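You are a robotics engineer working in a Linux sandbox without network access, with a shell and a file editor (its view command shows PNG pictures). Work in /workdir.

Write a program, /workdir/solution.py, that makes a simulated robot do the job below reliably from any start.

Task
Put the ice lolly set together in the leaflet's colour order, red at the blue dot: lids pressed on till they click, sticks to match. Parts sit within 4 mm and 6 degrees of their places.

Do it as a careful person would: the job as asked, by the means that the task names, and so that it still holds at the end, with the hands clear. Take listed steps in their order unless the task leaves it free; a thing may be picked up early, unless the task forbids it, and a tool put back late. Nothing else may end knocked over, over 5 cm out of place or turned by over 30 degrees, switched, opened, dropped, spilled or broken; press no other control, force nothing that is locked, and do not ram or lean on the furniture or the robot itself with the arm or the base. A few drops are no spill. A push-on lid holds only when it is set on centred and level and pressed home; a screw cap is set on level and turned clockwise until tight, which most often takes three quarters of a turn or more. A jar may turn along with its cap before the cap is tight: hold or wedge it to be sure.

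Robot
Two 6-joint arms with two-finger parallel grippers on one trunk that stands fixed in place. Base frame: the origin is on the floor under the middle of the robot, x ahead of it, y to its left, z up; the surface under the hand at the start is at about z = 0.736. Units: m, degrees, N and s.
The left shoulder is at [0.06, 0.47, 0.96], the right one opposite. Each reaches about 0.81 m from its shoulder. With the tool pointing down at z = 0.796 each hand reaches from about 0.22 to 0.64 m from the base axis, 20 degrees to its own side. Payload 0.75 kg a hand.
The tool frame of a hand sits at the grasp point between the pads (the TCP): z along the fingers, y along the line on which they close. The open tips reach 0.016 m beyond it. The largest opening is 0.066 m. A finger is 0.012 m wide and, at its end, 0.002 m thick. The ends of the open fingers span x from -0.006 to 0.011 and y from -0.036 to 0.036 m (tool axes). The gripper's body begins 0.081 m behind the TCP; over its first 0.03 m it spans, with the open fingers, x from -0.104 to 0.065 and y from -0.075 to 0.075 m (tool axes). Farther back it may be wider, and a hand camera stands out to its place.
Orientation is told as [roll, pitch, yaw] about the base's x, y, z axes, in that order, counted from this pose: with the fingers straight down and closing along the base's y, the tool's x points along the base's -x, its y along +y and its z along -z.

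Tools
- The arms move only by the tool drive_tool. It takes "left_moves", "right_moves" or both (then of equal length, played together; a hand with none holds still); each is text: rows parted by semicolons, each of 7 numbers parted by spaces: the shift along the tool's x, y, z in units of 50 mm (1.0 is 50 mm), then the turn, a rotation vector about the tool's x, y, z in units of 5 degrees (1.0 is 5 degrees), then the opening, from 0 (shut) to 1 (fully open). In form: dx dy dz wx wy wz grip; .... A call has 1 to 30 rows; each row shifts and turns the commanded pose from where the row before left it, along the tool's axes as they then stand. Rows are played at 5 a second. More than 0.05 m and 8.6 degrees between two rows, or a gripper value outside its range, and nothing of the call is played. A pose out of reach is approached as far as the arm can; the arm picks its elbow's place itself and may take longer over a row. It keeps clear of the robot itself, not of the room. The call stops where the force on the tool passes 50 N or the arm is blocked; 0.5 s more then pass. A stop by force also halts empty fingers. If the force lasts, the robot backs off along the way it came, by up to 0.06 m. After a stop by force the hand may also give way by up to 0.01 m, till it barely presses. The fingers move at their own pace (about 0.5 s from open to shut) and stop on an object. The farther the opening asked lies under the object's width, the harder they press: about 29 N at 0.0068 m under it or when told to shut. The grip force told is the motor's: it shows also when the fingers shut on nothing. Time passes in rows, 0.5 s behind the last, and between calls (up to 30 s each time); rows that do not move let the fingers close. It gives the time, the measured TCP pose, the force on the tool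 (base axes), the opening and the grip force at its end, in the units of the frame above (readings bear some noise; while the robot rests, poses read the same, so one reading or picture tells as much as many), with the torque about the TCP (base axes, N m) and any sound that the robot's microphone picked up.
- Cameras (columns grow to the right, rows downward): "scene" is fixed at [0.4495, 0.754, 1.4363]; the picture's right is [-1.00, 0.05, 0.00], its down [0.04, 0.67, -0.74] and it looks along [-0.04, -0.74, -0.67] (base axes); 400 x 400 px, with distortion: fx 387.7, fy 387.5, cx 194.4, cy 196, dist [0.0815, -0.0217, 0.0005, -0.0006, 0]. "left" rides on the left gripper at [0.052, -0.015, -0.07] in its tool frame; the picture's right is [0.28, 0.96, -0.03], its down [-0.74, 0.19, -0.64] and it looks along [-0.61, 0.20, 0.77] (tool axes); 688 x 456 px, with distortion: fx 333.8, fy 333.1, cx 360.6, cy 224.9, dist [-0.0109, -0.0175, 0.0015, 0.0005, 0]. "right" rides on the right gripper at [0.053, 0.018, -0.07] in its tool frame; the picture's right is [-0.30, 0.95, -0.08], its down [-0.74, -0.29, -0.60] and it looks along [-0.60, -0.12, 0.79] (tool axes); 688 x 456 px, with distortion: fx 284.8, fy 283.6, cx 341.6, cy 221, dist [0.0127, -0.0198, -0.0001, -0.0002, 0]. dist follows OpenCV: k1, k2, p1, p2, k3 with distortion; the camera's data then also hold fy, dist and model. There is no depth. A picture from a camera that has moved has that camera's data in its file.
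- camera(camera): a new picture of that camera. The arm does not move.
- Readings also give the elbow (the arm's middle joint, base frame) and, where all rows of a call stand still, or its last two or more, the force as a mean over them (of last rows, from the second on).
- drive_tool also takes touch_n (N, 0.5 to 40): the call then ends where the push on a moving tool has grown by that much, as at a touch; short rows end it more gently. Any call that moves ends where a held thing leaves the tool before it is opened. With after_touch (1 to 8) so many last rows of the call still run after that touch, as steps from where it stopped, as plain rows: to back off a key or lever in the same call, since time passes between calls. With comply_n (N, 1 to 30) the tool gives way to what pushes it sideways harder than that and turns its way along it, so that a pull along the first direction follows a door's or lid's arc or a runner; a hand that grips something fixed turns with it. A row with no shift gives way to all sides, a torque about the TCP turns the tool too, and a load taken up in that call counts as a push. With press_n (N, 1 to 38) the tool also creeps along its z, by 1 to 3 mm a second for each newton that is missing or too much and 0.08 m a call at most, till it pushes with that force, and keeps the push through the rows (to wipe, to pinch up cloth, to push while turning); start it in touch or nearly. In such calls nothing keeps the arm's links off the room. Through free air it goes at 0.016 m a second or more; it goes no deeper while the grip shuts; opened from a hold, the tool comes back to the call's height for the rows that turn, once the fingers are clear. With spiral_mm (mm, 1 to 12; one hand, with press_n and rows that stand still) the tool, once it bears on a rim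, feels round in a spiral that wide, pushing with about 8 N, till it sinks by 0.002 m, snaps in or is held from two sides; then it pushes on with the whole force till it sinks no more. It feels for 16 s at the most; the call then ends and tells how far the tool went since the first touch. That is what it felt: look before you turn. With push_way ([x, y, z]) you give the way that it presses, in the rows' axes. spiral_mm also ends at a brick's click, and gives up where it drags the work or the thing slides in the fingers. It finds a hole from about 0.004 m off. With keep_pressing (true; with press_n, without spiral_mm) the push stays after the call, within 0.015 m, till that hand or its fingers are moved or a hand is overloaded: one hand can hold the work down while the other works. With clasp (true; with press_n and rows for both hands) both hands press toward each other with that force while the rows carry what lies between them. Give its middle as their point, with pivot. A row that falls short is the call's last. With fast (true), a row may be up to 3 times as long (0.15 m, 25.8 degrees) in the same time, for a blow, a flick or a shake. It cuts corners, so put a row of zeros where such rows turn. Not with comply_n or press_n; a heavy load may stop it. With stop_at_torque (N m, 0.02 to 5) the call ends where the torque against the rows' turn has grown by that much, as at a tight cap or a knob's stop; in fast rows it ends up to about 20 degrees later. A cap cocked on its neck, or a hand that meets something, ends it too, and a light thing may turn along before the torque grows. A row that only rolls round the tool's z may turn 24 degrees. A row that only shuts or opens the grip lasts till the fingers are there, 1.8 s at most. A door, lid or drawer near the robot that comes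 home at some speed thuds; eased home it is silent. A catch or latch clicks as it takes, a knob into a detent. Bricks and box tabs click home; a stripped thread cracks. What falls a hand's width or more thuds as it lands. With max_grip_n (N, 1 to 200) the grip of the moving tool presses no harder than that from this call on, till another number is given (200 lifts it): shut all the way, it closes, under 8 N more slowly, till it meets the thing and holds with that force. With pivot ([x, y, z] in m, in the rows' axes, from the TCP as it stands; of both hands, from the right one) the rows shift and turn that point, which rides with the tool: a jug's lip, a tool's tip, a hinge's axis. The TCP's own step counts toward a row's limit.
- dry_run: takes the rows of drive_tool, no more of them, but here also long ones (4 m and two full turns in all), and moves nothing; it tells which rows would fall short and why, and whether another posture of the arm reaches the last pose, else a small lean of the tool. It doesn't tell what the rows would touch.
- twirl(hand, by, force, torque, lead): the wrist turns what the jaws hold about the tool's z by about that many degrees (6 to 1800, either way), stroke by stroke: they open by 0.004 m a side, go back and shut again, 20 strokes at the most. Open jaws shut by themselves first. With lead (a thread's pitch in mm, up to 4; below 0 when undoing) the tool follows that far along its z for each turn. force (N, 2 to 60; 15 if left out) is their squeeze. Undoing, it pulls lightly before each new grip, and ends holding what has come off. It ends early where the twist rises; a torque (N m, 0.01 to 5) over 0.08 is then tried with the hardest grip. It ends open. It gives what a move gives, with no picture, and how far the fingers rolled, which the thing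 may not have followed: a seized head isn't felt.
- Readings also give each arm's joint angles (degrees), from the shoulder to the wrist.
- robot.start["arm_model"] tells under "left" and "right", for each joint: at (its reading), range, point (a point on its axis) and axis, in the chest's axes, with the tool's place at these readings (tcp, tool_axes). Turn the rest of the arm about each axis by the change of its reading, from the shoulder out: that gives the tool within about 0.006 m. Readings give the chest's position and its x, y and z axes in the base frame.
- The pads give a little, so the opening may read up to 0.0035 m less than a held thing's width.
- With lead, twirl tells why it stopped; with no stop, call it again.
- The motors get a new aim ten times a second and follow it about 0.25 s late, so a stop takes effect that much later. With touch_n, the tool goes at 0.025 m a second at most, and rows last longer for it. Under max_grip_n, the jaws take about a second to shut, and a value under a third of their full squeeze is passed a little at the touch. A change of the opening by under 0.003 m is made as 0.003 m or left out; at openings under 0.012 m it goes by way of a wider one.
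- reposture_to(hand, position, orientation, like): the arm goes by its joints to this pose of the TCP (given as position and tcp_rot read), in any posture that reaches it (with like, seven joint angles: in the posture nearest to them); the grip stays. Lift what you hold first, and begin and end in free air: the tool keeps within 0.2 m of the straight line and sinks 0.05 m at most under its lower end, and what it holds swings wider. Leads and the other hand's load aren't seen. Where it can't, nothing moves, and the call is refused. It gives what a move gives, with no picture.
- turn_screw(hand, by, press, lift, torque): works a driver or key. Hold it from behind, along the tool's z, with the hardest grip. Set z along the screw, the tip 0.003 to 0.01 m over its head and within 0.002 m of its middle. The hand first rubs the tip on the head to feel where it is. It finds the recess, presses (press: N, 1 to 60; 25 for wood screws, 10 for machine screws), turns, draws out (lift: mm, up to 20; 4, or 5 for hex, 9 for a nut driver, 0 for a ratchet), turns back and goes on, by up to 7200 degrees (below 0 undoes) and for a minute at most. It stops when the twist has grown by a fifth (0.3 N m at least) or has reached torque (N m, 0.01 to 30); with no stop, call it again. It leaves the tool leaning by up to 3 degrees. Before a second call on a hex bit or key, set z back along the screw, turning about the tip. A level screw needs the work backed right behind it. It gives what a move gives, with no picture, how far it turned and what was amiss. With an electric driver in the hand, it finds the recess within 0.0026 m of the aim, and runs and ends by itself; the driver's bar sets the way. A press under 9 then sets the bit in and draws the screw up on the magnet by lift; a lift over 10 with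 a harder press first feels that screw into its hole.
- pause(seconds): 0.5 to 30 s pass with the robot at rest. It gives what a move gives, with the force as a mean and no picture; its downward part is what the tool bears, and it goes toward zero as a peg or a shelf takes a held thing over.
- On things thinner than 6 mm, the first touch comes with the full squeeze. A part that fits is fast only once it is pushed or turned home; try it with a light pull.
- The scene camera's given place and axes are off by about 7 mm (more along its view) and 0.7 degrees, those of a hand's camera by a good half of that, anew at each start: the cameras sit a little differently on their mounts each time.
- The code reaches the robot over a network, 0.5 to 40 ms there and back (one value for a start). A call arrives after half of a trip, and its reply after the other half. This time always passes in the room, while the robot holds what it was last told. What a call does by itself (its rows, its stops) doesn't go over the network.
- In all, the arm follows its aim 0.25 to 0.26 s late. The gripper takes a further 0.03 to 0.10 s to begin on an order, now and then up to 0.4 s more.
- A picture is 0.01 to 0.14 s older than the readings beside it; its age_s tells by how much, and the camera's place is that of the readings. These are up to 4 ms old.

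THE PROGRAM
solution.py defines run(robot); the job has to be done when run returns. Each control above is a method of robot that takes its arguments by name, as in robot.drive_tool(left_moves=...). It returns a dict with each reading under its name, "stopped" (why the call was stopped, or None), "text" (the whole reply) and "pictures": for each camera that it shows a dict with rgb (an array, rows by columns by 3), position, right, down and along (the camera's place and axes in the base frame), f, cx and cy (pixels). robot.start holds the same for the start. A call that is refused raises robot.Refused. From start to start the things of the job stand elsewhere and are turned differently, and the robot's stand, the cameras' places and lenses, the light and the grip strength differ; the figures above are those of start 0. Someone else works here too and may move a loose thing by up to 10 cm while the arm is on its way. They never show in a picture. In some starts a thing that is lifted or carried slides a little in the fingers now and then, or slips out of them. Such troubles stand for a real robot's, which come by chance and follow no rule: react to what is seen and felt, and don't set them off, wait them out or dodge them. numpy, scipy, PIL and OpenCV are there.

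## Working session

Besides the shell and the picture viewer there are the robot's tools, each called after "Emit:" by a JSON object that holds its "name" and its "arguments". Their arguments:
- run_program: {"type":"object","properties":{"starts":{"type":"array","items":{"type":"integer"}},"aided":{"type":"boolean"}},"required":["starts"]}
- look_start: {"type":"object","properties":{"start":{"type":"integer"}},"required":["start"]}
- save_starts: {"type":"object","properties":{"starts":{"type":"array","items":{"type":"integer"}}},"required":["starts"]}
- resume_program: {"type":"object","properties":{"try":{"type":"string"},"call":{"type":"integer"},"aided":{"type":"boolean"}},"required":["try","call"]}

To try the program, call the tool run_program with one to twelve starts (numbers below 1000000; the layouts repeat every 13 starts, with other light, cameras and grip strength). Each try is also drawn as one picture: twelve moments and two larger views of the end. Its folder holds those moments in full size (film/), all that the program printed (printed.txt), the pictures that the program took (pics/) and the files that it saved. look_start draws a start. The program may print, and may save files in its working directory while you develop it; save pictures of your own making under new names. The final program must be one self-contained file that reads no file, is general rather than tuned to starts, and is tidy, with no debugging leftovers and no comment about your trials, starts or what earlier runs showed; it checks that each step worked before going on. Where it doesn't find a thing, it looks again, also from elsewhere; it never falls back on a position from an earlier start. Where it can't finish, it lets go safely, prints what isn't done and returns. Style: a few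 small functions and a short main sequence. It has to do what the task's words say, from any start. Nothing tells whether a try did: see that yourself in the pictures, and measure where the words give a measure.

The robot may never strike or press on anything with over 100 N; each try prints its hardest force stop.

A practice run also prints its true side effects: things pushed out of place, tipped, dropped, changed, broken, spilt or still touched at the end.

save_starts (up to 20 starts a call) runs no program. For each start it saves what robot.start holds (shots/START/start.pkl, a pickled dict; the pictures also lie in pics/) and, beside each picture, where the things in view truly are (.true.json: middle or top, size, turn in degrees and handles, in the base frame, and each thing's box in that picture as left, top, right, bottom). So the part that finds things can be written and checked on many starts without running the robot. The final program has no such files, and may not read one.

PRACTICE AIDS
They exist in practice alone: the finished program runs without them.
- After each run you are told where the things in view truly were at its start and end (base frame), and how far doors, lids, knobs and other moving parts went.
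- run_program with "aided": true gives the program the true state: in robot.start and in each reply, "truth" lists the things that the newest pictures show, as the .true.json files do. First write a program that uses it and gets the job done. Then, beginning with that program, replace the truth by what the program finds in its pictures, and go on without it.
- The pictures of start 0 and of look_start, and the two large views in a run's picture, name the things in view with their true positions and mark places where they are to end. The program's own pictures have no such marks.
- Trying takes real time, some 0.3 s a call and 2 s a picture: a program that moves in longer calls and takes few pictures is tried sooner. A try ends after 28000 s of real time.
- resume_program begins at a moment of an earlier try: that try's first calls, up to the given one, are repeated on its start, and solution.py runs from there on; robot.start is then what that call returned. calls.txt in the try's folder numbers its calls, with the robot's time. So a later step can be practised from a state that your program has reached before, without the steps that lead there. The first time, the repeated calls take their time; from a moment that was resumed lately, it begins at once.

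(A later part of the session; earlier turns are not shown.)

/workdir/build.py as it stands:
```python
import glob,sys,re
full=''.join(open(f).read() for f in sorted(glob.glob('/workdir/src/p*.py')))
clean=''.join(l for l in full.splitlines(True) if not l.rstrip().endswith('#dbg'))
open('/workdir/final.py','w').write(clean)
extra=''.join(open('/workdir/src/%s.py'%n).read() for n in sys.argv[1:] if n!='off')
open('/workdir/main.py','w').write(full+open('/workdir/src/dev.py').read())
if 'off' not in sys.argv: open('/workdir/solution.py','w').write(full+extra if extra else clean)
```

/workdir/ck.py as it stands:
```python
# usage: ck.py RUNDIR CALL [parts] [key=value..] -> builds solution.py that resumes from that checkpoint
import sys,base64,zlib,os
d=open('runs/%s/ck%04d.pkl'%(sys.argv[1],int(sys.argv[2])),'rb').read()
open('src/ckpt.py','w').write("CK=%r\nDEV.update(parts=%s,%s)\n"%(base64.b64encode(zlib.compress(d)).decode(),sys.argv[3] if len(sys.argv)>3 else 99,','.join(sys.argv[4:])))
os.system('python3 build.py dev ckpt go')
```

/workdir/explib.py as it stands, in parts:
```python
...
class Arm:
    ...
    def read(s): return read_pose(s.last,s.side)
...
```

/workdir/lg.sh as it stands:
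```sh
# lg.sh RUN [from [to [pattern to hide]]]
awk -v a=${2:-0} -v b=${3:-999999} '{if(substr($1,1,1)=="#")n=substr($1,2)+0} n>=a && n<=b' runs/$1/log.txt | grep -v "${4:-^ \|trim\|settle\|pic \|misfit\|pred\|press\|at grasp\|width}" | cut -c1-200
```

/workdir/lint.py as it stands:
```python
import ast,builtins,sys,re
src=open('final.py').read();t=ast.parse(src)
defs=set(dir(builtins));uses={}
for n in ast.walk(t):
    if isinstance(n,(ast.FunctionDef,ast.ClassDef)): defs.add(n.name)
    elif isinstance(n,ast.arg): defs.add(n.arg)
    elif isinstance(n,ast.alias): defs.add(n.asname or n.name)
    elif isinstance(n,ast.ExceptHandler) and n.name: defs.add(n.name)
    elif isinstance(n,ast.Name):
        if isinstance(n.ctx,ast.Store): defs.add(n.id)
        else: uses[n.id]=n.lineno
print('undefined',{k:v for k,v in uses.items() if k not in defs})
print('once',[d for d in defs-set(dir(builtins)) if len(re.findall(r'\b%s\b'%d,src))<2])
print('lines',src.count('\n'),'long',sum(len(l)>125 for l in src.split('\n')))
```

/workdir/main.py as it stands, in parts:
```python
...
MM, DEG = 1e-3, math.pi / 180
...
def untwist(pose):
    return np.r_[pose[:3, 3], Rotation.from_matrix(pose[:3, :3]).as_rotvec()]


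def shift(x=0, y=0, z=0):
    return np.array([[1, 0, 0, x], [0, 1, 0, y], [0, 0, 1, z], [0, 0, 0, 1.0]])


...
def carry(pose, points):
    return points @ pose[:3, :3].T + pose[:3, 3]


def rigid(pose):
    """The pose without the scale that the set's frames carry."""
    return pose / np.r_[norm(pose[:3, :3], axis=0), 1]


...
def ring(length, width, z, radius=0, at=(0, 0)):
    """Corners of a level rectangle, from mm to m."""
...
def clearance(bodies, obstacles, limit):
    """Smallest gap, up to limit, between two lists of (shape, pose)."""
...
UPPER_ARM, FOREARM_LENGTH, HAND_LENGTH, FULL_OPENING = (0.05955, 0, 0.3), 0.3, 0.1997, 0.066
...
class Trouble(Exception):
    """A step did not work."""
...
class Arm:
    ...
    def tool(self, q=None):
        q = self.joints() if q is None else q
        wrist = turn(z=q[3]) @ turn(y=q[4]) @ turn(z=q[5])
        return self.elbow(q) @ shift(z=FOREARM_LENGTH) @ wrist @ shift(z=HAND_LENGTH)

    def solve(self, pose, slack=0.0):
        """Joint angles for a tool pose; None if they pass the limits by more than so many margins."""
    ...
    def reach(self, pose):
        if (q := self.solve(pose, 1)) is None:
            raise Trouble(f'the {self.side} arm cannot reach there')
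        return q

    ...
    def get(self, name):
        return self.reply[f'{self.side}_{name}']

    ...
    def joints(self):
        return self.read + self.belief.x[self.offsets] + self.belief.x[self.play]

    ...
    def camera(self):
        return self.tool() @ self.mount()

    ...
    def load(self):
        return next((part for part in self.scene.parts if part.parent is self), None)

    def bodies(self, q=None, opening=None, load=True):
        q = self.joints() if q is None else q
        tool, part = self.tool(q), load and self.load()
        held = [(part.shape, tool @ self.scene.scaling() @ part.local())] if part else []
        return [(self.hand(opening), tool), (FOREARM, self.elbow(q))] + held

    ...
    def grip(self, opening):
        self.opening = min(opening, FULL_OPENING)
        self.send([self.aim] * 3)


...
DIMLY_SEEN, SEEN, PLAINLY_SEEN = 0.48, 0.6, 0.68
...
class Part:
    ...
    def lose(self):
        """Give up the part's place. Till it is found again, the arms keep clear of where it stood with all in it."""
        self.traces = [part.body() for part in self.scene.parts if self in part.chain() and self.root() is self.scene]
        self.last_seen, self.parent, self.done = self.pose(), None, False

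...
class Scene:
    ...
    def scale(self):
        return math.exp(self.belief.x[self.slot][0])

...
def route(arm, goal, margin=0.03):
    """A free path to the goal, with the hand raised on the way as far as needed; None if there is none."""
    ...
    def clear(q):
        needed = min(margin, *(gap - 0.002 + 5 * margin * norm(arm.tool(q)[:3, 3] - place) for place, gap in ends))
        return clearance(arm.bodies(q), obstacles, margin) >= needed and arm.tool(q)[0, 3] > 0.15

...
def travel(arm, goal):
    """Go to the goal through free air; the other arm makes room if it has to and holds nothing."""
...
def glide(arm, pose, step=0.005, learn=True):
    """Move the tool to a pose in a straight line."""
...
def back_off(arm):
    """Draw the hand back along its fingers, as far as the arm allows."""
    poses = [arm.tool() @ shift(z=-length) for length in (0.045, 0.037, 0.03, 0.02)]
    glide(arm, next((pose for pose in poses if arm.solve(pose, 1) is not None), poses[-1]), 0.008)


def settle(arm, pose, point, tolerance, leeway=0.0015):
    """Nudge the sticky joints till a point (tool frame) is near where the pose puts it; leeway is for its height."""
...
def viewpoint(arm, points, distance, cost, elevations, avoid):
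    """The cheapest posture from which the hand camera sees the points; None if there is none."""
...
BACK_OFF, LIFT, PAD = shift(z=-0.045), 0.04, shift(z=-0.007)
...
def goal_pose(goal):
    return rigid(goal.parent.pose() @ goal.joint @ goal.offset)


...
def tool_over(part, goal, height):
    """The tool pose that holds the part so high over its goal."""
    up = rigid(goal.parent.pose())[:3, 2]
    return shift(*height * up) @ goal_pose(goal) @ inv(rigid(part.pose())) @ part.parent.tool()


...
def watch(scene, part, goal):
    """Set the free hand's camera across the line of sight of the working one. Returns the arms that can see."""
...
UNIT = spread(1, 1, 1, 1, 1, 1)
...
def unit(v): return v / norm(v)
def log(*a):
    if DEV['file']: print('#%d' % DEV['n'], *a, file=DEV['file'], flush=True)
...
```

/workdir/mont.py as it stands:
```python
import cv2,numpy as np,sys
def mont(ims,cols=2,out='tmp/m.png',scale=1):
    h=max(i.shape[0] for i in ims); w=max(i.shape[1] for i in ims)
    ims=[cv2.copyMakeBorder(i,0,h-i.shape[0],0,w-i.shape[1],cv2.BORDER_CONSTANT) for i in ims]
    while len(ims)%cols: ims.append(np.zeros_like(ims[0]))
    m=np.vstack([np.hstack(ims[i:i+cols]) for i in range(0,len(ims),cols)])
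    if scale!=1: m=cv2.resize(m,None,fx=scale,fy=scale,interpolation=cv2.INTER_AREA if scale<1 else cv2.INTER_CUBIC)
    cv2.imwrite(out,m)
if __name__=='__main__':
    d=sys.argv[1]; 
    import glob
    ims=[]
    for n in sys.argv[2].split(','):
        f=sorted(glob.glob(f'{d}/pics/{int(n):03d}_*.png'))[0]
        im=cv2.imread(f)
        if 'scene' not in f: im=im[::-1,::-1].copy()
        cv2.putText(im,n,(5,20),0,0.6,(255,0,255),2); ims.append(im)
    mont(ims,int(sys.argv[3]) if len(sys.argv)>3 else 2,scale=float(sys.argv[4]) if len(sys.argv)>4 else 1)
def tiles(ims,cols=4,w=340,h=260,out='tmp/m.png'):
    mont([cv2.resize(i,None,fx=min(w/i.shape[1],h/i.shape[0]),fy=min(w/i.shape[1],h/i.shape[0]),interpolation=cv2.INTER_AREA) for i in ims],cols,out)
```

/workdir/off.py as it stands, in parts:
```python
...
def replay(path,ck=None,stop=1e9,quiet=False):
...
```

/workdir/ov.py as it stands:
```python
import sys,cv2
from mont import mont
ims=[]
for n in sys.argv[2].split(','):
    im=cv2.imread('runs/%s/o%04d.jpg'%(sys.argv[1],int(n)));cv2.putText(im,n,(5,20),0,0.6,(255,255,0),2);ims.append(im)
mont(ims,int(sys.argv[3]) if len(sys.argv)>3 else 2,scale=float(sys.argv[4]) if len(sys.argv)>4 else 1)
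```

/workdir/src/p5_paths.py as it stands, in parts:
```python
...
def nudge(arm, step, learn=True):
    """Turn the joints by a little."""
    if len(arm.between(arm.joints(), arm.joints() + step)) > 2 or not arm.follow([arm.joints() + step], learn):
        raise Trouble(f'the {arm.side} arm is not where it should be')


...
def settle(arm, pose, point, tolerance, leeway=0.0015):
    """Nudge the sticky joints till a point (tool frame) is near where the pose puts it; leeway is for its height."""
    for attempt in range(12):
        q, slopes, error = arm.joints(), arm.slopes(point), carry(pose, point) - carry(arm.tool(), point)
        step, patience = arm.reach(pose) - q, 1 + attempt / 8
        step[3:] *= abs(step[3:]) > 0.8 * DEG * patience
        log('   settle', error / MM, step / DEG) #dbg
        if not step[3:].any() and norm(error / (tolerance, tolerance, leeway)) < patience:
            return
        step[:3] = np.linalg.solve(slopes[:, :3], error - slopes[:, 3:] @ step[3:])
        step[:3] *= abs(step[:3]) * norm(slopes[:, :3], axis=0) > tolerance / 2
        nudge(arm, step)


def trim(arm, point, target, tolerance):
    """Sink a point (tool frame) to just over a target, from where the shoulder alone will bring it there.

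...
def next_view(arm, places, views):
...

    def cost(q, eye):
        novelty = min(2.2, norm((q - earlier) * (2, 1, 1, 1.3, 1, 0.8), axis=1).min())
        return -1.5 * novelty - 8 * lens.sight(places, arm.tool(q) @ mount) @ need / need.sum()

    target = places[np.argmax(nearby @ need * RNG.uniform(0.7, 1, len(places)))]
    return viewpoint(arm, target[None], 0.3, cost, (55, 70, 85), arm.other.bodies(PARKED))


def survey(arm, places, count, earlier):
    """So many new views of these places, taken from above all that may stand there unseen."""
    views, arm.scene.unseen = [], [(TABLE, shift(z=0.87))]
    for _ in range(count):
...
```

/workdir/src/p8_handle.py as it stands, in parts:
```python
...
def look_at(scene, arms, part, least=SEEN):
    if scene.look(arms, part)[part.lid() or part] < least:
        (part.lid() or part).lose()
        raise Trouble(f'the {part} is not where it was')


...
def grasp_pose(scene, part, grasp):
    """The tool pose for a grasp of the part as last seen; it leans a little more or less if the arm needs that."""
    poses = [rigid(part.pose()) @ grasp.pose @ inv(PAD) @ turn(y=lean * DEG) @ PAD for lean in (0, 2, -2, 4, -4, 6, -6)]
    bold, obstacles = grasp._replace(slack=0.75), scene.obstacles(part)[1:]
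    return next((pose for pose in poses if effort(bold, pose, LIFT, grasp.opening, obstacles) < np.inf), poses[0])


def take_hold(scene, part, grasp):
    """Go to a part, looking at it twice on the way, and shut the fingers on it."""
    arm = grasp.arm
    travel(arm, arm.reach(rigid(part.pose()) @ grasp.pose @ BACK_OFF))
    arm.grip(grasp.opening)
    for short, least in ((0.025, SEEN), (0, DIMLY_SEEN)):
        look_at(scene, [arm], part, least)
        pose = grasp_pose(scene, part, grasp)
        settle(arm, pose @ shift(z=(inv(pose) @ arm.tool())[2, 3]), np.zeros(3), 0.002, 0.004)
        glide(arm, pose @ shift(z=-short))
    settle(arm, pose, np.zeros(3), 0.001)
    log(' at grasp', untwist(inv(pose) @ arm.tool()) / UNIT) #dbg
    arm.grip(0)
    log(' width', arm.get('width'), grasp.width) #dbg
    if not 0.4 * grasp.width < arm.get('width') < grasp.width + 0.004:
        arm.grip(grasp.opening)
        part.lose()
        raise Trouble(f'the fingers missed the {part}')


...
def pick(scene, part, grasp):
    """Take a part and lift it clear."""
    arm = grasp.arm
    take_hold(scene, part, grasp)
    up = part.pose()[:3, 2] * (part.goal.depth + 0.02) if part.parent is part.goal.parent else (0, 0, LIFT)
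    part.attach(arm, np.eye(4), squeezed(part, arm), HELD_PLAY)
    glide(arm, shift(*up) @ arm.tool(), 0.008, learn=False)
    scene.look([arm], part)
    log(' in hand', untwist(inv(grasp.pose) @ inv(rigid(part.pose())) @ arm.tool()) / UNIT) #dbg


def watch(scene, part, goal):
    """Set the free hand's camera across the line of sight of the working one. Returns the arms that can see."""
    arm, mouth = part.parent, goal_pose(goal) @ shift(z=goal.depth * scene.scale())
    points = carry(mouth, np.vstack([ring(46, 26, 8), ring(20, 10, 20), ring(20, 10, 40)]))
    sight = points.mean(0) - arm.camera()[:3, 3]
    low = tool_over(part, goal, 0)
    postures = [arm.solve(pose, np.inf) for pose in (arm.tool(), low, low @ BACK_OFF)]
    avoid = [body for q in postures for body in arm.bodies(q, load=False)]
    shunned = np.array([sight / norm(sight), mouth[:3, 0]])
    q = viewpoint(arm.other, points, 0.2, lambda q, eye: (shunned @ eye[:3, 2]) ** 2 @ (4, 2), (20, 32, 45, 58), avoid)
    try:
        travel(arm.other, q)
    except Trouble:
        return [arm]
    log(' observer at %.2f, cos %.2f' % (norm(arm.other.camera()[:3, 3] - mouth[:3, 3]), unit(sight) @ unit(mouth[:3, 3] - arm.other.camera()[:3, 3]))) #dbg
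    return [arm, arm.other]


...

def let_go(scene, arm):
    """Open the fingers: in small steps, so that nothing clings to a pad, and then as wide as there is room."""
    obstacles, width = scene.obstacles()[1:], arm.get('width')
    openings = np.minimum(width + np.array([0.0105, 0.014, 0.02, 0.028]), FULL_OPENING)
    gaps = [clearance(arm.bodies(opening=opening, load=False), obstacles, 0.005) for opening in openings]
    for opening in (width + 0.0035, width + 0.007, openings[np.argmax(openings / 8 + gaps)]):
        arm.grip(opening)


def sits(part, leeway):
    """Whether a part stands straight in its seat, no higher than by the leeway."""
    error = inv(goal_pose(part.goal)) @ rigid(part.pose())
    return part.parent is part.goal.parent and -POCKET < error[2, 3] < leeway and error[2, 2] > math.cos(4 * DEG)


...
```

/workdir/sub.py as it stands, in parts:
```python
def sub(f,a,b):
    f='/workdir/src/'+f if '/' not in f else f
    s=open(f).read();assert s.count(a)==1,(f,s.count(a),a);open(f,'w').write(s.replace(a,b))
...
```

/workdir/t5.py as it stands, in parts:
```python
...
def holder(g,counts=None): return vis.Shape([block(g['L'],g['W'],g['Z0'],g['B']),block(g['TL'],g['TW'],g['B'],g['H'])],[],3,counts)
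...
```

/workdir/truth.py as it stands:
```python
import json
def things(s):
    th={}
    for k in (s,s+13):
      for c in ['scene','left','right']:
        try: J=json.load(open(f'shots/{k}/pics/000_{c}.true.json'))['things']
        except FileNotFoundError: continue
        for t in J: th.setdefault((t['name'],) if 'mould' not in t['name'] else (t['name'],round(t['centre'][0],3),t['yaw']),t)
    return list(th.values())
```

```bash
cd /workdir && cat > e1.py <<'E'
from sub import *
t=open('src/p8_handle.py').read()
a=t.index('def take_hold');b=t.index('    up = part.pose()')
t=t[:a]+'''def approach(scene, part, grasp):
    """Bring the open fingers round a part, looking at it twice on the way."""
    arm = grasp.arm
    travel(arm, arm.reach(rigid(part.pose()) @ grasp.pose @ BACK_OFF))
    arm.grip(grasp.opening)
    for short, least in ((0.025, SEEN), (0, DIMLY_SEEN)):
        look_at(scene, [arm], part, least)
        pose = grasp_pose(scene, part, grasp)
        settle(arm, pose @ shift(z=(inv(pose) @ arm.tool())[2, 3]), np.zeros(3), 0.002, 0.004)
        glide(arm, pose @ shift(z=-short))
    settle(arm, pose, np.zeros(3), 0.001)
    log(' at grasp', untwist(inv(pose) @ arm.tool()) / UNIT) #dbg


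def swivel(scene, stick, grasp):
    """Turn the holder a little by a slow skew squeeze on a stick, which would jam in its slot if lifted so."""
    approach(scene, stick, grasp)
    for opening in (*np.arange(grasp.width, 0.004, -0.0033), grasp.opening):
        grasp.arm.grip(opening)
    scene.holder.lose()
    back_off(grasp.arm)


def pick(scene, part, grasp):
    """Take a part and lift it clear."""
    arm = grasp.arm
    approach(scene, part, grasp)
    arm.grip(0)
    log(' width', arm.get('width'), grasp.width) #dbg
    if not 0.4 * grasp.width < arm.get('width') < grasp.width + 0.004:
        arm.grip(grasp.opening)
        part.lose()
        raise Trouble(f'the fingers missed the {part}')
'''+t[b:]
open('src/p8_handle.py','w').write(t)
E
python3 e1.py; python3 build.py dev ckpt exp_skew go; python3 lint.py; sh lg.sh 031_start252 62 150 'settle\|trim\|found' | cut -c1-200
```

```text
undefined {}
once ['run', '__str__']
lines 1686 long 0
#62 explore True 22 0.9862708203246866
#62  dot [1.87 0.00]
#62 CHECKPOINT cpu 21 [17.73 22.00] [142.89  40.00]
#62 MOVE white mould rs+36 0
#65   pic 65 r mould:0.87/2/246 mould:0.88/0/247
#68   pic 68 r mould:0.93/4/202 mould:0.95/0/201
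#70  at grasp [ 0.37 -0.47  0.82 -0.06  0.33 -0.31]
#71  width 0.0238 0.024972010805503802
#73   nudged white mould
#73   pic 73 r mould:0.86/2/146 mould:0.94/0/140
#73  in hand [ 0.68 -0.39  0.23 -0.04 -0.34 -0.22]
#76   pic 76 r stand:- stand:- mould:0.59/2/146 mould:0.58/1/133
#76 TROUBLE the white stand is not to be seen
#82 CHECKPOINT cpu 26 [22.38 26.00] [192.20  56.00]
#82 SEARCH white stand 0.12
#92   pic 92 r stand:- stand:- mould:0.57/0/146 mould:0.59/0/146
#92 TROUBLE the white stand is not to be seen
#100 CHECKPOINT cpu 30 [26.58 30.00] [245.26  70.00]
#100 SEARCH white stand 0.12
#110   pic 110 r stand:- stand:- mould:0.59/0/145 mould:0.59/0/145
#110 TROUBLE the white stand is not to be seen
#127   pic 127 r mould:0.94/0/201 mould:0.95/0/201
#127 CHECKPOINT cpu 34 [31.50 35.00] [312.15  92.00]
#127 SEARCH white stand 0.12
#144 MOVE white mould le+12 0
#147   pic 147 l mould:0.90/3/237 mould:0.88/1/237
```

Emit:
{"name": "resume_program", "arguments": {"try": "031_start249", "call": 727}}

```text
start 249: the program ran to its end; ended at 3472 s after 1410 calls; force stops 1, the hardest at 51 N; side effects: wj lolly mould is still touched; picture: runs/035_start249/film.png
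truly, at the start (base frame, m): lolly stand middle [0.398, 0.048, 0.766], turned -154.0 degrees; lolly mould middle [0.489, 0.434, 0.785], turned -65.0 degrees; red lolly stick middle [0.627, 0.098, 0.805], turned -97.0 degrees; lolly mould middle [0.341, 0.274, 0.785], turned 66.0 degrees; yellow lolly stick middle [0.624, 0.045, 0.805], turned 83.0 degrees; lolly mould middle [0.411, 0.382, 0.785], turned 94.0 degrees; green lolly stick middle [0.637, 0.151, 0.805], turned -97.0 degrees; lolly mould middle [0.477, 0.335, 0.785], turned 93.0 degrees; blue lolly stick middle [0.615, -0.008, 0.805], turned 83.0 degrees; red drip lid middle [0.667, -0.314, 0.748], turned -26.0 degrees; yellow drip lid middle [0.584, -0.173, 0.748], turned 113.0 degrees; green drip lid middle [0.374, -0.233, 0.748], turned -152.0 degrees; blue drip lid middle [0.476, -0.276, 0.748], turned -100.0 degrees; stick holder middle [0.626, 0.072, 0.759], turned -97.0 degrees
truly, at the end (base frame, m): lolly stand middle [0.401, 0.06, 0.766], turned -159.0 degrees; lolly mould middle [0.435, 0.072, 0.79], turned 21.0 degrees; red lolly stick middle [0.507, 0.099, 0.827], turned -160.0 degrees; lolly mould middle [0.298, 0.02, 0.85], turned 24.0 degrees; yellow lolly stick middle [0.435, 0.072, 0.827], turned 19.0 degrees; lolly mould middle [0.365, 0.046, 0.79], turned 21.0 degrees; green lolly stick middle [0.365, 0.046, 0.827], turned -159.0 degrees; lolly mould middle [0.506, 0.099, 0.79], turned 21.0 degrees; blue lolly stick middle [0.238, 0.038, 0.751], turned -133.0 degrees; red drip lid middle [0.506, 0.099, 0.838], turned 20.0 degrees; yellow drip lid middle [0.435, 0.072, 0.838], turned -161.0 degrees; green drip lid middle [0.365, 0.046, 0.838], turned -159.0 degrees; blue drip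 lid middle [0.298, 0.031, 0.803], turned -156.0 degrees; stick holder middle [0.596, 0.074, 0.759], turned -70.0 degrees
blue stick: the blue stick is not where it was
blue stick: the blue stick was not found
blue stick: the blue stick was not found
blue lid: the blue lid was not found
blue lid: the left arm was stopped
blue lid: the blue lid is not where it was
white mould: the white mould is not where it was
white mould: the right arm is not where it should be
white mould: the right arm cannot reach there
white mould: there is no way to bring the white mould to its place
white mould: the right arm is not where it should be
DEV TIME LIMIT
```

```bash
cd /workdir && grep -h "MOVE\|at grasp\|in hand\|PECK\|width\|TROUBLE\|SEARCH\|nudged\|found" runs/035_start249/log.txt | cut -c1-90; python3 ov.py 031_start252 75,76,91,92
```

```text
#727 MOVE blue stick ls+62k 0.6
#739  at grasp [ 1.10  0.25  0.09 -0.02  0.24 -0.13]
#745 SEARCH wood holder 0.12
#762  found wood holder on table [604.51  73.15 757.49] [0.00 0.00 1.00] 0.92
#762 MOVE blue stick ls+47k 0.6
#775  at grasp [-1.35  0.26 -0.31 -0.24 -0.06 -0.15]
#781 SEARCH wood holder 0.12
#799  found wood holder on table [583.20  66.12 757.55] [0.00 0.00 1.00] 0.94
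#799 MOVE blue stick ls+52 0
#810  at grasp [ 0.83  0.89  0.35 -0.01  0.31 -0.23]
#811  width 0.0074 0.00802409665431082
#813  in hand [ 0.33 -0.11  0.25 -0.33  0.25  0.40]
#818   nudged white stand
#826  PECK 0 -3.6
#834   nudged white stand
#834 TROUBLE the blue stick is not where it was
#840 SEARCH blue stick 0.12
#857   nudged wood holder
#857 SEARCH blue stick 0.22
#874 SEARCH blue stick inf
#910 SEARCH blue stick 0.1
#919 TROUBLE the blue stick was not found
#922 SEARCH blue stick 0.12
#938 SEARCH blue stick 0.22
#955 SEARCH blue stick inf
#990 SEARCH blue stick 0.1
#1000 TROUBLE the blue stick was not found
#1016 SEARCH blue lid 0.12
#1035 SEARCH blue lid 0.22
#1053 SEARCH blue lid inf
#1092 SEARCH blue lid 0.1
#1101 TROUBLE the blue lid was not found
#1104 SEARCH blue lid 0.12
#1123 SEARCH blue lid 0.22
#1140 SEARCH blue lid inf
#1178 SEARCH blue lid 0.1
#1187  found blue lid on table [258.10 155.23 755.85] [0.03 1.00 0.09] 0.70
#1187 MOVE blue lid le+119 0.3
#1188 TROUBLE the left arm was stopped
#1194 MOVE blue lid le+107 0.3
#1197   nudged blue lid
#1201  at grasp [ 0.87  0.33  0.34 -0.10  0.21  0.28]
#1202  width 0.0569 0.05786271627885025
#1204   nudged blue lid
#1204  in hand [  6.33   0.06   1.75  -0.23 -22.53   0.29]
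#1217 MOVE blue lid re+41 0.3
#1220 TROUBLE the blue lid is not where it was
#1244 MOVE white mould rs-4 0
#1248 TROUBLE the white mould is not where it was
#1254 SEARCH white mould 0.12
#1271  found blue lid on table [ 464.97 -126.63  756.59] [-0.00  1.00  0.06] 0.86
#1271  found blue stick on table [233.24  13.39 748.62] [-1.00 -0.04  0.02] 0.95
#1271 SEARCH white mould 0.22
#1290  found white mould on table [ 500.36 -163.83  749.70] [-0.06  0.99 -0.12] 0.91
#1290 MOVE white mould re+76 0
#1293   nudged white mould
#1293 TROUBLE the right arm is not where it should be
#1299 MOVE white mould re+76 0
#1302   nudged white mould
#1316   nudged white mould
#1316 TROUBLE the right arm cannot reach there
#1319 TROUBLE there is no way to bring the white mould to its place
#1321 SEARCH white mould 0.12
#1329  found white mould on table [ 495.65 -165.26  751.58] [-0.02  1.00 -0.06] 0.73
#1329 MOVE white mould re+76 0
#1338   nudged white mould
#1338 TROUBLE the right arm is not where it should be
#1344 MOVE white mould re+76 0
#1374  at grasp [-2.45  2.42  0.03 -0.72  0.10 -0.01]
#1375  width 0.0459 0.04863410065188955
#1377   nudged white mould
#1377  in hand [-0.96  0.95  1.22 -1.49  1.73  0.76]
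#1397   nudged white mould
#1526  PECK 0 14.8
#1673  PECK 1 13.9
#1820  PECK 2 13.9
#1967  PECK 3 13.6
#2114  PECK 4 13.6[ WARN:0@0.013] global loadsave.cpp:275 findDecoder imread_('runs/031_start252/o0075.jpg'): can't open/read file: check file path/integrity
[ WARN:0@0.016] global loadsave.cpp:275 findDecoder imread_('runs/031_start252/o0091.jpg'): can't open/read file: check file path/integrity
Traceback (most recent call last):
  File "/workdir/ov.py", line 6, in <module>
    mont(ims,int(sys.argv[3]) if len(sys.argv)>3 else 2,scale=float(sys.argv[4]) if len(sys.argv)>4 else 1)
    ~~~~^^^^^^^^^^^^^^^^^^^^^^^^^^^^^^^^^^^^^^^^^^^^^^^^^^^^^^^^^^^^^^^^^^^^^^^^^^^^^^^^^^^^^^^^^^^^^^^^^^^
  File "/workdir/mont.py", line 3, in mont
    h=max(i.shape[0] for i in ims); w=max(i.shape[1] for i in ims)
  File "/workdir/mont.py", line 3, in <genexpr>
    h=max(i.shape[0] for i in ims); w=max(i.shape[1] for i in ims)
          ^^^^^^^
AttributeError: 'NoneType' object has no attribute 'shape'
```

View /workdir/tmp/m.png

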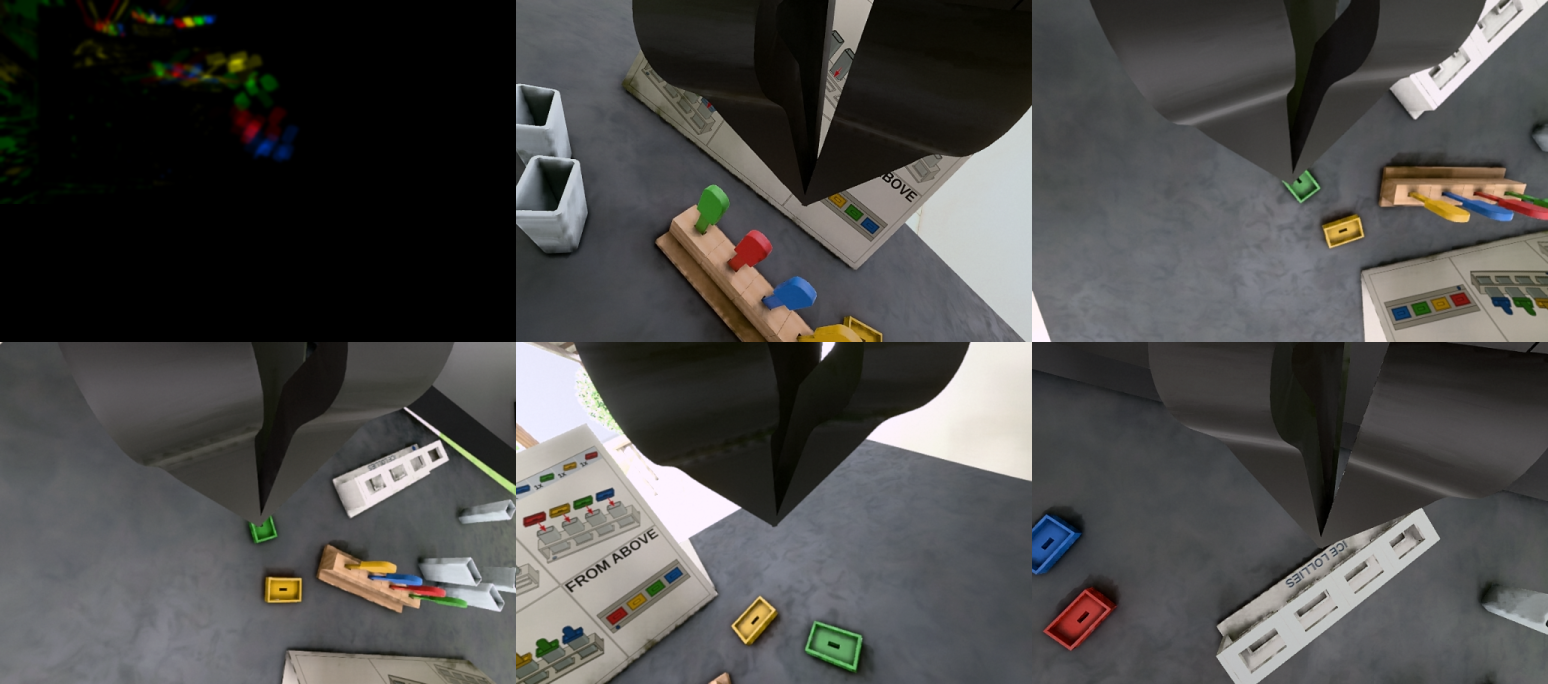

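```bash
cd /workdir; sh lg.sh 035_start249 813 841 'settle\|trim' | cut -c1-220; cat rd.py; python3 - <<'E'
import pickle,numpy as np
L=pickle.load(open('/workdir/runs/035_start249/log.pkl','rb'))['log']
for i,(n,k,r) in enumerate(L):
    c=i+728
    if 822<=c<=842 and n=='drive_tool':
        s=list(k)[0].split('_')[0];print(c,s[0],k[s+'_moves'].count(';')+1,np.round(np.array(r[s+'_position'])*1000,1),r[s+'_tcp_rot'],r[s+'_force'],r[s+'_width'],r[s+'_finger_force'])
E
python3 ov.py 035_start249 825,826,833,834
```

```text
#813   pic 813 l stick:1.00/0/88 stick:1.00/0/89
#813  in hand [ 0.33 -0.11  0.25 -0.33  0.25  0.40]
#816  observer at 0.27, cos 0.13
#818   nudged white stand
#818   pic 817 l stand:- stand:- mould:- mould:- lid:- lid:- stick:1.00/0/89 stick:0.99/0/86
#818   pic 818 r stand:0.71/11/348 stand:0.79/2/360 mould:- mould:- lid:0.99/1/285 lid:0.99/1/285 stick:0.99/0/65 stick:0.99/0/65
#818  misfit [ 9.31 -3.61 18.51 -0.44 -1.02  1.06] True
#822   pic 821 l stand:- stand:- mould:- mould:- lid:1.00/2/54 lid:1.00/2/53 stick:1.00/0/87 stick:1.00/0/87
#822   pic 822 r stand:0.81/1/366 stand:0.81/1/379 mould:- mould:- lid:0.98/0/275 lid:0.98/0/276 stick:0.97/5/96 stick:0.97/2/95
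#822  misfit [ 0.82  2.65  4.41  0.08 -0.23 -0.56] True
#823  pre [ 1.59 -0.15  0.08  0.10 -0.44  0.04]
#826   pic 825 l stand:- stand:- mould:- mould:- lid:1.00/1/73 lid:1.00/1/73 stick:0.99/0/93 stick:0.96/0/78
#826   pic 826 r stand:0.81/0/363 stand:0.80/0/366 mould:- mould:- lid:0.96/6/267 lid:0.97/2/266 stick:0.97/1/92 stick:0.97/6/92
#826  misfit [ 0.55 -0.24 -3.63 -0.00 -1.19  0.31] True
#826  PECK 0 -3.6
#828  down [ 0.08 -0.72  1.52 -0.07 -0.57  0.17]
#834   nudged white stand
#834   pic 833 l stand:- stand:- mould:- mould:- lid:0.31/12/110 lid:0.32/13/131 stick:0.47/1/85 stick:0.50/1/85
#834   pic 834 r stand:0.63/0/361 stand:0.79/7/365 mould:- mould:- lid:0.06/8/236 lid:0.06/10/229 stick:- stick:-
#834 TROUBLE the blue stick is not where it was
#840 CHECKPOINT cpu 19 [19.80 27.00] [222.60  86.00]
#840 SEARCH blue stick 0.12
import sys,pickle,numpy as np
np.set_printoptions(suppress=True,precision=1)
L=pickle.load(open('runs/%s/log.pkl'%sys.argv[1],'rb'))['log']
for i in range(int(sys.argv[2])-1,int(sys.argv[3])):
    n,k,r=L[i]
    if n=='drive_tool':
        s=[x for x in k if x.endswith('moves')][0][:-6]
        print(i+1,s[0],k[s+'_moves'].count(';')+1,np.array(r[s+'_position'])*1000,r[s+'_tcp_rot'],r[s+'_force'],r[s+'_width'],r[s+'_finger_force'],k[s+'_moves'].split()[-1])
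823 l 1 [288.1  -4.8 946.3] [0.6, -53.5, -155.5] [-1.7, 2.0, 0.1] 0.0074 32.8
824 l 1 [287.5  -5.9 942.2] [0.2, -53.1, -155.0] [-2.3, 2.9, -0.4] 0.0074 33.0
827 l 8 [288.7  -7.9 879.6] [0.9, -53.2, -155.3] [1.3, -0.6, 0.1] 0.0074 33.3
828 l 1 [288.5  -6.8 875.8] [0.2, -53.7, -154.7] [-2.1, 3.0, 3.6] 0.0074 33.3
829 l 3 [287.8  -6.4 871.1] [-0.7, -53.9, -153.9] [-4.5, 4.2, 0.7] 0.0114 0.0
830 l 3 [288.1  -6.  870.6] [-0.8, -53.7, -153.9] [-2.5, 3.2, 0.9] 0.0144 0.0
831 l 3 [288.2  -6.2 871. ] [-0.7, -53.8, -153.9] [-1.0, 0.7, 1.3] 0.0228 0.1
832 l 6 [313.6   4.1 900.3] [-0.7, -53.4, -154.8] [-7.3, 4.4, -0.4] 0.0251 0.0
835 l 3 [314.3   4.3 900.7] [-0.7, -53.4, -154.7] [-6.6, 4.7, 0.5] 0.0252 0.1
836 l 5 [317.8   6.8 917. ] [-1.5, -53.4, -153.6] [-0.9, -0.7, -2.4] 0.0252 0.1
837 l 4 [321.5   9.8 933.5] [-2.1, -53.2, -152.8] [0.2, -0.7, -2.0] 0.0253 0.0
838 l 4 [321.2  11.3 950.5] [-2.6, -52.9, -152.5] [-0.7, 0.6, -2.2] 0.0254 0.1
839 l 5 [321.1  13.2 966.9] [-3.2, -52.7, -152.2] [-0.2, -1.0, -2.7] 0.0255 0.0
840 r 3 [ 242.3 -103.1 1002.8] [-9.4, -22.5, 77.4] [-0.3, 0.3, 1.5] 0.0 25.9
841 r 17 [ 406.9 -469.  1093.3] [-1.8, -5.1, 1.6] [0.1, 0.6, -2.0] 0.0 25.7
842 l 16 [250.5 104.4 993.2] [14.4, 8.1, -124.8] [2.7, -5.1, -0.1] 0.0257 0.0
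```

View /workdir/tmp/m.png

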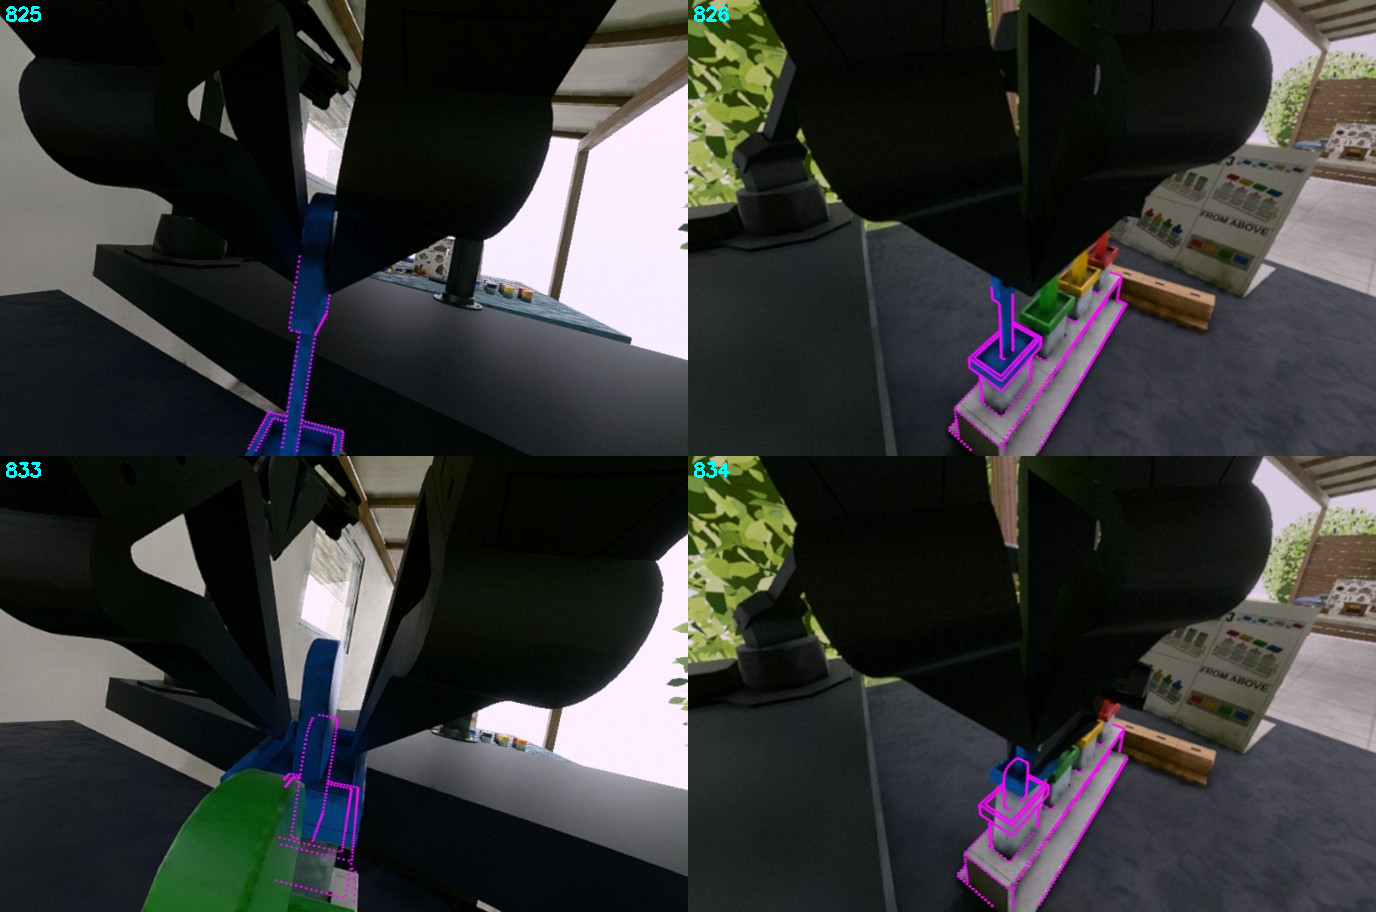

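```bash
cd /workdir && cat > t46.py <<'E'
from off import *
scene,F=replay('031_start252',62,stop=75,quiet=True)
part,goal=F['place']['part'],F['place']['goal']
arm, mouth = part.parent, goal_pose(goal) @ shift(z=goal.depth * scene.scale())
points = carry(mouth, np.vstack([ring(46, 26, 8), ring(20, 10, 20), ring(20, 10, 40)]))
sight = points.mean(0) - arm.camera()[:3, 3]
low = tool_over(part, goal, 0)
postures = [arm.solve(pose, np.inf) for pose in (arm.tool(), low, low @ BACK_OFF)]
avoid = [body for q in postures for body in arm.bodies(q, load=False)]
shunned = np.array([sight / norm(sight), mouth[:3, 0]])
print(mouth[:3,3],arm.tool()[:3],arm.other.joints()/DEG)
for d in (.2,.3):
    q = viewpoint(arm.other, points, d, lambda q, eye: (shunned @ eye[:3, 2]) ** 2 @ (4, 2), (20, 32, 45, 58), avoid)
    print(d,None if q is None else (q/DEG,arm.other.tool(q)[:3,3],[bool(route(arm.other,q,m)) for m in (.03,.018,.008)],clearance(arm.other.bodies(q),arm.bodies(),.1)))
E
python3 t46.py; python3 - <<'E'
import glob,pickle,re,numpy as np
# how often did the fingers not reach the asked opening, and how often was there no observer
n=0;bad=[]
for f in sorted(glob.glob('/workdir/runs/02[123]_*/log.pkl')+glob.glob('/workdir/runs/031_*/log.pkl')):
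    for i,(m,k,r) in enumerate(pickle.load(open(f,'rb'))['log']):
        if m=='drive_tool':
            s=list(k)[0][:-6];g=float(k[s+'_moves'].split()[-1])*.066
            if g>0 and r[s+'_width']<g-.0015: bad.append((f[14:26],i+1,round(g*1000),round(r[s+'_width']*1000)))
print(len(bad),bad[:30])
for f in sorted(glob.glob('/workdir/runs/02[123]_*/log.txt')+glob.glob('/workdir/runs/031_*/log.txt')):
    for b in re.split(r'(?=#\d+ MOVE)',open(f).read())[1:]:
        if 'misfit' in b and 'observer' not in b: print(f[14:26],b.split('\n')[0],b.count('PECK'))
        for h in re.findall(r' pre \[\s*\S+\s+\S+\s+(\S+)',b):
            if float(h)>4.5: print('high',f[14:26],b.split('\n')[0],h)
E
```

```text
ENDED End(75)
[ 0.41 -0.16  0.79] [[-0.09  0.99  0.07  0.41]
 [ 0.80  0.12 -0.59 -0.16]
 [-0.59  0.01 -0.81  0.89]] [-0.03 -6.22 90.40  0.37 91.60  0.55]
0.2 None
0.3 (array([-33.43,  30.53, 100.65, -90.78,  53.13,  74.01]), array([0.41, 0.05, 0.91]), [True, True, True], np.float64(0.060356747180433754))
65 [('021_start171', 411, 66, 64), ('021_start171', 413, 66, 64), ('021_start171', 414, 66, 64), ('021_start171', 416, 66, 64), ('021_start171', 417, 66, 64), ('021_start171', 418, 66, 64), ('021_start171', 419, 66, 64), ('021_start171', 420, 66, 64), ('023_start223', 514, 66, 64), ('023_start223', 516, 66, 64), ('023_start223', 517, 66, 64), ('023_start223', 518, 66, 64), ('023_start223', 520, 66, 64), ('023_start223', 521, 66, 64), ('023_start236', 447, 66, 64), ('023_start236', 449, 66, 64), ('023_start236', 450, 66, 64), ('023_start236', 452, 66, 64), ('023_start236', 453, 66, 64), ('023_start236', 454, 66, 64), ('023_start236', 455, 66, 64), ('023_start236', 456, 66, 64), ('031_start247', 343, 66, 64), ('031_start247', 345, 66, 64), ('031_start247', 346, 66, 64), ('031_start247',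 347, 66, 64), ('031_start247', 348, 66, 64), ('031_start247', 350, 66, 64), ('031_start247', 351, 66, 64), ('031_start247', 352, 66, 64)]
```

```bash
cd /workdir && cat > e1.py <<'E'
from sub import *
t=open('src/p8_handle.py').read()
a=t.index('def let_go');b=t.index('def sits')
t=t[:a]+'''def let_go(scene, part):
    """Open the fingers as wide as there is room; off a lid in small steps first, so that it does not cling to a pad.

    Fingers that open against something come off it again.
    """
    arm, obstacles = part.parent, scene.obstacles()[1:]
    steps = arm.get('width') + np.array([0.0035, 0.007] if part.kind == 'lid' else [])
    openings = np.minimum(arm.get('width') + np.array([0.0105, 0.014, 0.02, 0.028]), FULL_OPENING)
    gaps = [clearance(arm.bodies(opening=opening, load=False), obstacles, 0.005) for opening in openings]
    for opening in (*steps, openings[np.argmax(openings / 8 + gaps)]):
        arm.grip(opening)
    if arm.get('width') < arm.opening - 0.0035:
        log(' BLOCKED', arm.get('width'), arm.opening) #dbg
        arm.grip(arm.get('width') - 0.006)


'''+t[b:]
open('src/p8_handle.py','w').write(t)
sub('p8_handle.py','    let_go(scene, arm)\n','    let_go(scene, part)\n')
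sub('p8_handle.py','''    q = viewpoint(arm.other, points, 0.2, lambda q, eye: (shunned @ eye[:3, 2]) ** 2 @ (4, 2), (20, 32, 45, 58), avoid)
    try:
        travel(arm.other, q)
    except Trouble:
        return [arm]
    log(' observer at %.2f, cos %.2f' % (norm(arm.other.camera()[:3, 3] - mouth[:3, 3]), unit(sight) @ unit(mouth[:3, 3] - arm.other.camera()[:3, 3]))) #dbg
    return [arm, arm.other]
''','''
    def cost(q, eye):
        return (shunned @ eye[:3, 2]) ** 2 @ (4, 2)

    for distance in (0.2, 0.3):
        with contextlib.suppress(Trouble):
            travel(arm.other, viewpoint(arm.other, points, distance, cost, (20, 32, 45, 58), avoid))
            log(' observer at %.2f, cos %.2f' % (norm(arm.other.camera()[:3, 3] - mouth[:3, 3]), unit(sight) @ unit(mouth[:3, 3] - arm.other.camera()[:3, 3]))) #dbg
            return [arm, arm.other]
    return [arm]
''')
sub('p5_paths.py','''        nudge(arm, step)
    return False
''','''        nudge(arm, step)
    if (target - carry(arm.tool(), point))[2] < -0.008:
        raise Trouble(f'the {arm.side} hand does not come down')
    return False
''')
E
python3 e1.py; cat > src/exp_tray.py <<'E'
def let_go(scene, part, f=let_go):
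    k = part.kind; part.kind = 'lid'; f(scene, part); part.kind = k
E
python3 ck.py 035_start249 781 1; python3 build.py dev ckpt exp_skew exp_tray go; python3 lint.py; ls runs/035_start249/ck*|head -5; head -3 runs/035_start249/calls.txt; grep -n "^781 \|^828 \|^829 " runs/035_start249/calls.txt
```

```text
undefined {}
once ['run', '__str__']
lines 1697 long 0
runs/035_start249/ck0727.pkl
runs/035_start249/ck0745.pkl
runs/035_start249/ck0781.pkl
runs/035_start249/ck0840.pkl
runs/035_start249/ck0922.pkl
1 3.1 s drive_tool
2 4.8 s drive_tool
3 6.3 s drive_tool
781:781 962.4 s drive_tool
828:828 1053.9 s drive_tool
829:829 1055.0 s drive_tool
```

Emit:
{"name": "resume_program", "arguments": {"try": "035_start249", "call": 781}}

```text
start 249: the program ran to its end; ended at 1074 s after 65 calls; force stops 0; side effects: none; picture: runs/036_start249/film.png
truly, at the start (base frame, m): lolly stand middle [0.398, 0.048, 0.766], turned -154.0 degrees; lolly mould middle [0.489, 0.434, 0.785], turned -65.0 degrees; red lolly stick middle [0.627, 0.098, 0.805], turned -97.0 degrees; lolly mould middle [0.341, 0.274, 0.785], turned 66.0 degrees; yellow lolly stick middle [0.624, 0.045, 0.805], turned 83.0 degrees; lolly mould middle [0.411, 0.382, 0.785], turned 94.0 degrees; green lolly stick middle [0.637, 0.151, 0.805], turned -97.0 degrees; lolly mould middle [0.477, 0.335, 0.785], turned 93.0 degrees; blue lolly stick middle [0.615, -0.008, 0.805], turned 83.0 degrees; red drip lid middle [0.667, -0.314, 0.748], turned -26.0 degrees; yellow drip lid middle [0.584, -0.173, 0.748], turned 113.0 degrees; green drip lid middle [0.374, -0.233, 0.748], turned -152.0 degrees; blue drip lid middle [0.476, -0.276, 0.748], turned -100.0 degrees; stick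 holder middle [0.626, 0.072, 0.759], turned -97.0 degrees
truly, at the end (base frame, m): lolly stand middle [0.383, 0.039, 0.766], turned -156.0 degrees; lolly mould middle [0.417, 0.054, 0.79], turned 24.0 degrees; red lolly stick middle [0.486, 0.085, 0.827], turned -156.0 degrees; lolly mould middle [0.281, -0.007, 0.79], turned 24.0 degrees; yellow lolly stick middle [0.417, 0.054, 0.827], turned 23.0 degrees; lolly mould middle [0.348, 0.024, 0.79], turned 25.0 degrees; green lolly stick middle [0.348, 0.024, 0.827], turned -156.0 degrees; lolly mould middle [0.486, 0.085, 0.79], turned 24.0 degrees; blue lolly stick middle [0.281, -0.007, 0.827], turned 23.0 degrees; red drip lid middle [0.486, 0.085, 0.838], turned 24.0 degrees; yellow drip lid middle [0.417, 0.054, 0.838], turned -157.0 degrees; green drip lid middle [0.348, 0.024, 0.838], turned -155.0 degrees; blue drip lid middle [0.281, -0.007, 0.838], turned -156.0 degrees; stick holder middle [0.581, 0.066, 0.759], turned -64.0 degrees
```

```bash
cd /workdir && grep -h "MOVE\|at grasp\|in hand\|PECK\|width\|TROUBLE\|SEARCH\|nudged\|found\|BLOCK\|down\|JUDGE" runs/036_start249/log.txt | cut -c1-90
```

```text
#781 SEARCH wood holder 0.12
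#799  found wood holder on table [582.97  66.61 757.54] [0.00 0.00 1.00] 0.95
#799 MOVE blue stick ls+52 0
#813  at grasp [-0.24 -0.05 -0.51 -0.05 -0.06  0.04]
#814  width 0.0074 0.008023718426474478
#816  in hand [-0.98 -0.08 -0.49 -0.21 -0.51  0.37]
#821   nudged white stand
#837  PECK 0 -5.9
#839  down [-1.14  0.39  1.23  1.40  0.19 -0.06]
#842  BLOCKED 0.0223 0.0354
#846  JUDGE white mould [ 0.57  0.95 -0.72  0.07 -0.05 -0.19] True
#846  JUDGE blue lid [ 0.15  0.28  0.28  0.11 -0.23 -0.07] True
#846  JUDGE blue stick [-0.27 -0.17  0.63 -0.36  0.27 -0.93] True
```

```bash
cd /workdir
cat > src/exp_lie.py <<'E'
def stopovers(scene, part, f=stopovers):
    return list(f(scene, part))[1:]
E
python3 ck.py 031_start249 727 6 limit=1800; python3 build.py dev ckpt exp_lie go
```

```text
(no output)
```

Emit:
{"name": "resume_program", "arguments": {"try": "031_start249", "call": 727}}

```text
start 249: the program ran to its end; ended at 1131 s after 113 calls; force stops 0; side effects: none; picture: runs/037_start249/film.png
truly, at the start (base frame, m): lolly stand middle [0.398, 0.048, 0.766], turned -154.0 degrees; lolly mould middle [0.489, 0.434, 0.785], turned -65.0 degrees; red lolly stick middle [0.627, 0.098, 0.805], turned -97.0 degrees; lolly mould middle [0.341, 0.274, 0.785], turned 66.0 degrees; yellow lolly stick middle [0.624, 0.045, 0.805], turned 83.0 degrees; lolly mould middle [0.411, 0.382, 0.785], turned 94.0 degrees; green lolly stick middle [0.637, 0.151, 0.805], turned -97.0 degrees; lolly mould middle [0.477, 0.335, 0.785], turned 93.0 degrees; blue lolly stick middle [0.615, -0.008, 0.805], turned 83.0 degrees; red drip lid middle [0.667, -0.314, 0.748], turned -26.0 degrees; yellow drip lid middle [0.584, -0.173, 0.748], turned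 113.0 degrees; green drip lid middle [0.374, -0.233, 0.748], turned -152.0 degrees; blue drip lid middle [0.476, -0.276, 0.748], turned -100.0 degrees; stick holder middle [0.626, 0.072, 0.759], turned -97.0 degrees
truly, at the end (base frame, m): lolly stand middle [0.391, 0.042, 0.766], turned -155.0 degrees; lolly mould middle [0.425, 0.058, 0.79], turned 25.0 degrees; red lolly stick middle [0.493, 0.09, 0.827], turned -155.0 degrees; lolly mould middle [0.29, -0.006, 0.79], turned 25.0 degrees; yellow lolly stick middle [0.426, 0.058, 0.827], turned 24.0 degrees; lolly mould middle [0.357, 0.026, 0.79], turned 25.0 degrees; green lolly stick middle [0.358, 0.026, 0.827], turned -154.0 degrees; lolly mould middle [0.492, 0.089, 0.79], turned 25.0 degrees; blue lolly stick middle [0.29, -0.006, 0.827], turned -156.0 degrees; red drip lid middle [0.492, 0.089, 0.838], turned 25.0 degrees; yellow drip lid middle [0.425, 0.058, 0.838], turned -156.0 degrees; green drip lid middle [0.357, 0.026, 0.838], turned -154.0 degrees; blue drip lid middle [0.29, -0.006, 0.838], turned -156.0 degrees
blue stick: there is no way to bring the blue stick to its place
The lolly set is put together.
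```

```bash
cd /workdir; grep -h "MOVE\|at grasp\|in hand\|PECK\|width\|TROUBLE\|SEARCH\|nudged\|found\|BLOCK\|down" runs/037_start249/log.txt | cut -c1-90
```

```text
#727 MOVE blue stick le+65 0.6
#740  at grasp [-0.57  0.18 -0.26 -0.09  0.11 -0.20]
#741  width 0.0238 0.024397679263683438
#743  in hand [-1.06  0.31  0.63  0.32 -0.81 -0.36]
#743 TROUBLE there is no way to bring the blue stick to its place
#756 MOVE blue stick le+108 0
#764  at grasp [-0.40 -0.23 -0.41  0.06  0.24 -0.01]
#765  width 0.0236 0.02439524981173227
#767  in hand [-1.62  0.13 -0.19 -0.83  1.28 -0.46]
#776 MOVE blue stick re-68 0
#788  at grasp [ 0.22 -0.60  0.69  0.21 -0.13  0.50]
#789  width 0.0238 0.024396654063577015
#791  in hand [ 1.52  0.10 -0.23  0.06  0.42 -0.77]
#816  PECK 0 -2.0
#819  PECK 0 -4.2
#821  down [ 1.51  1.11  1.27  0.73 -0.68 -0.92]
```

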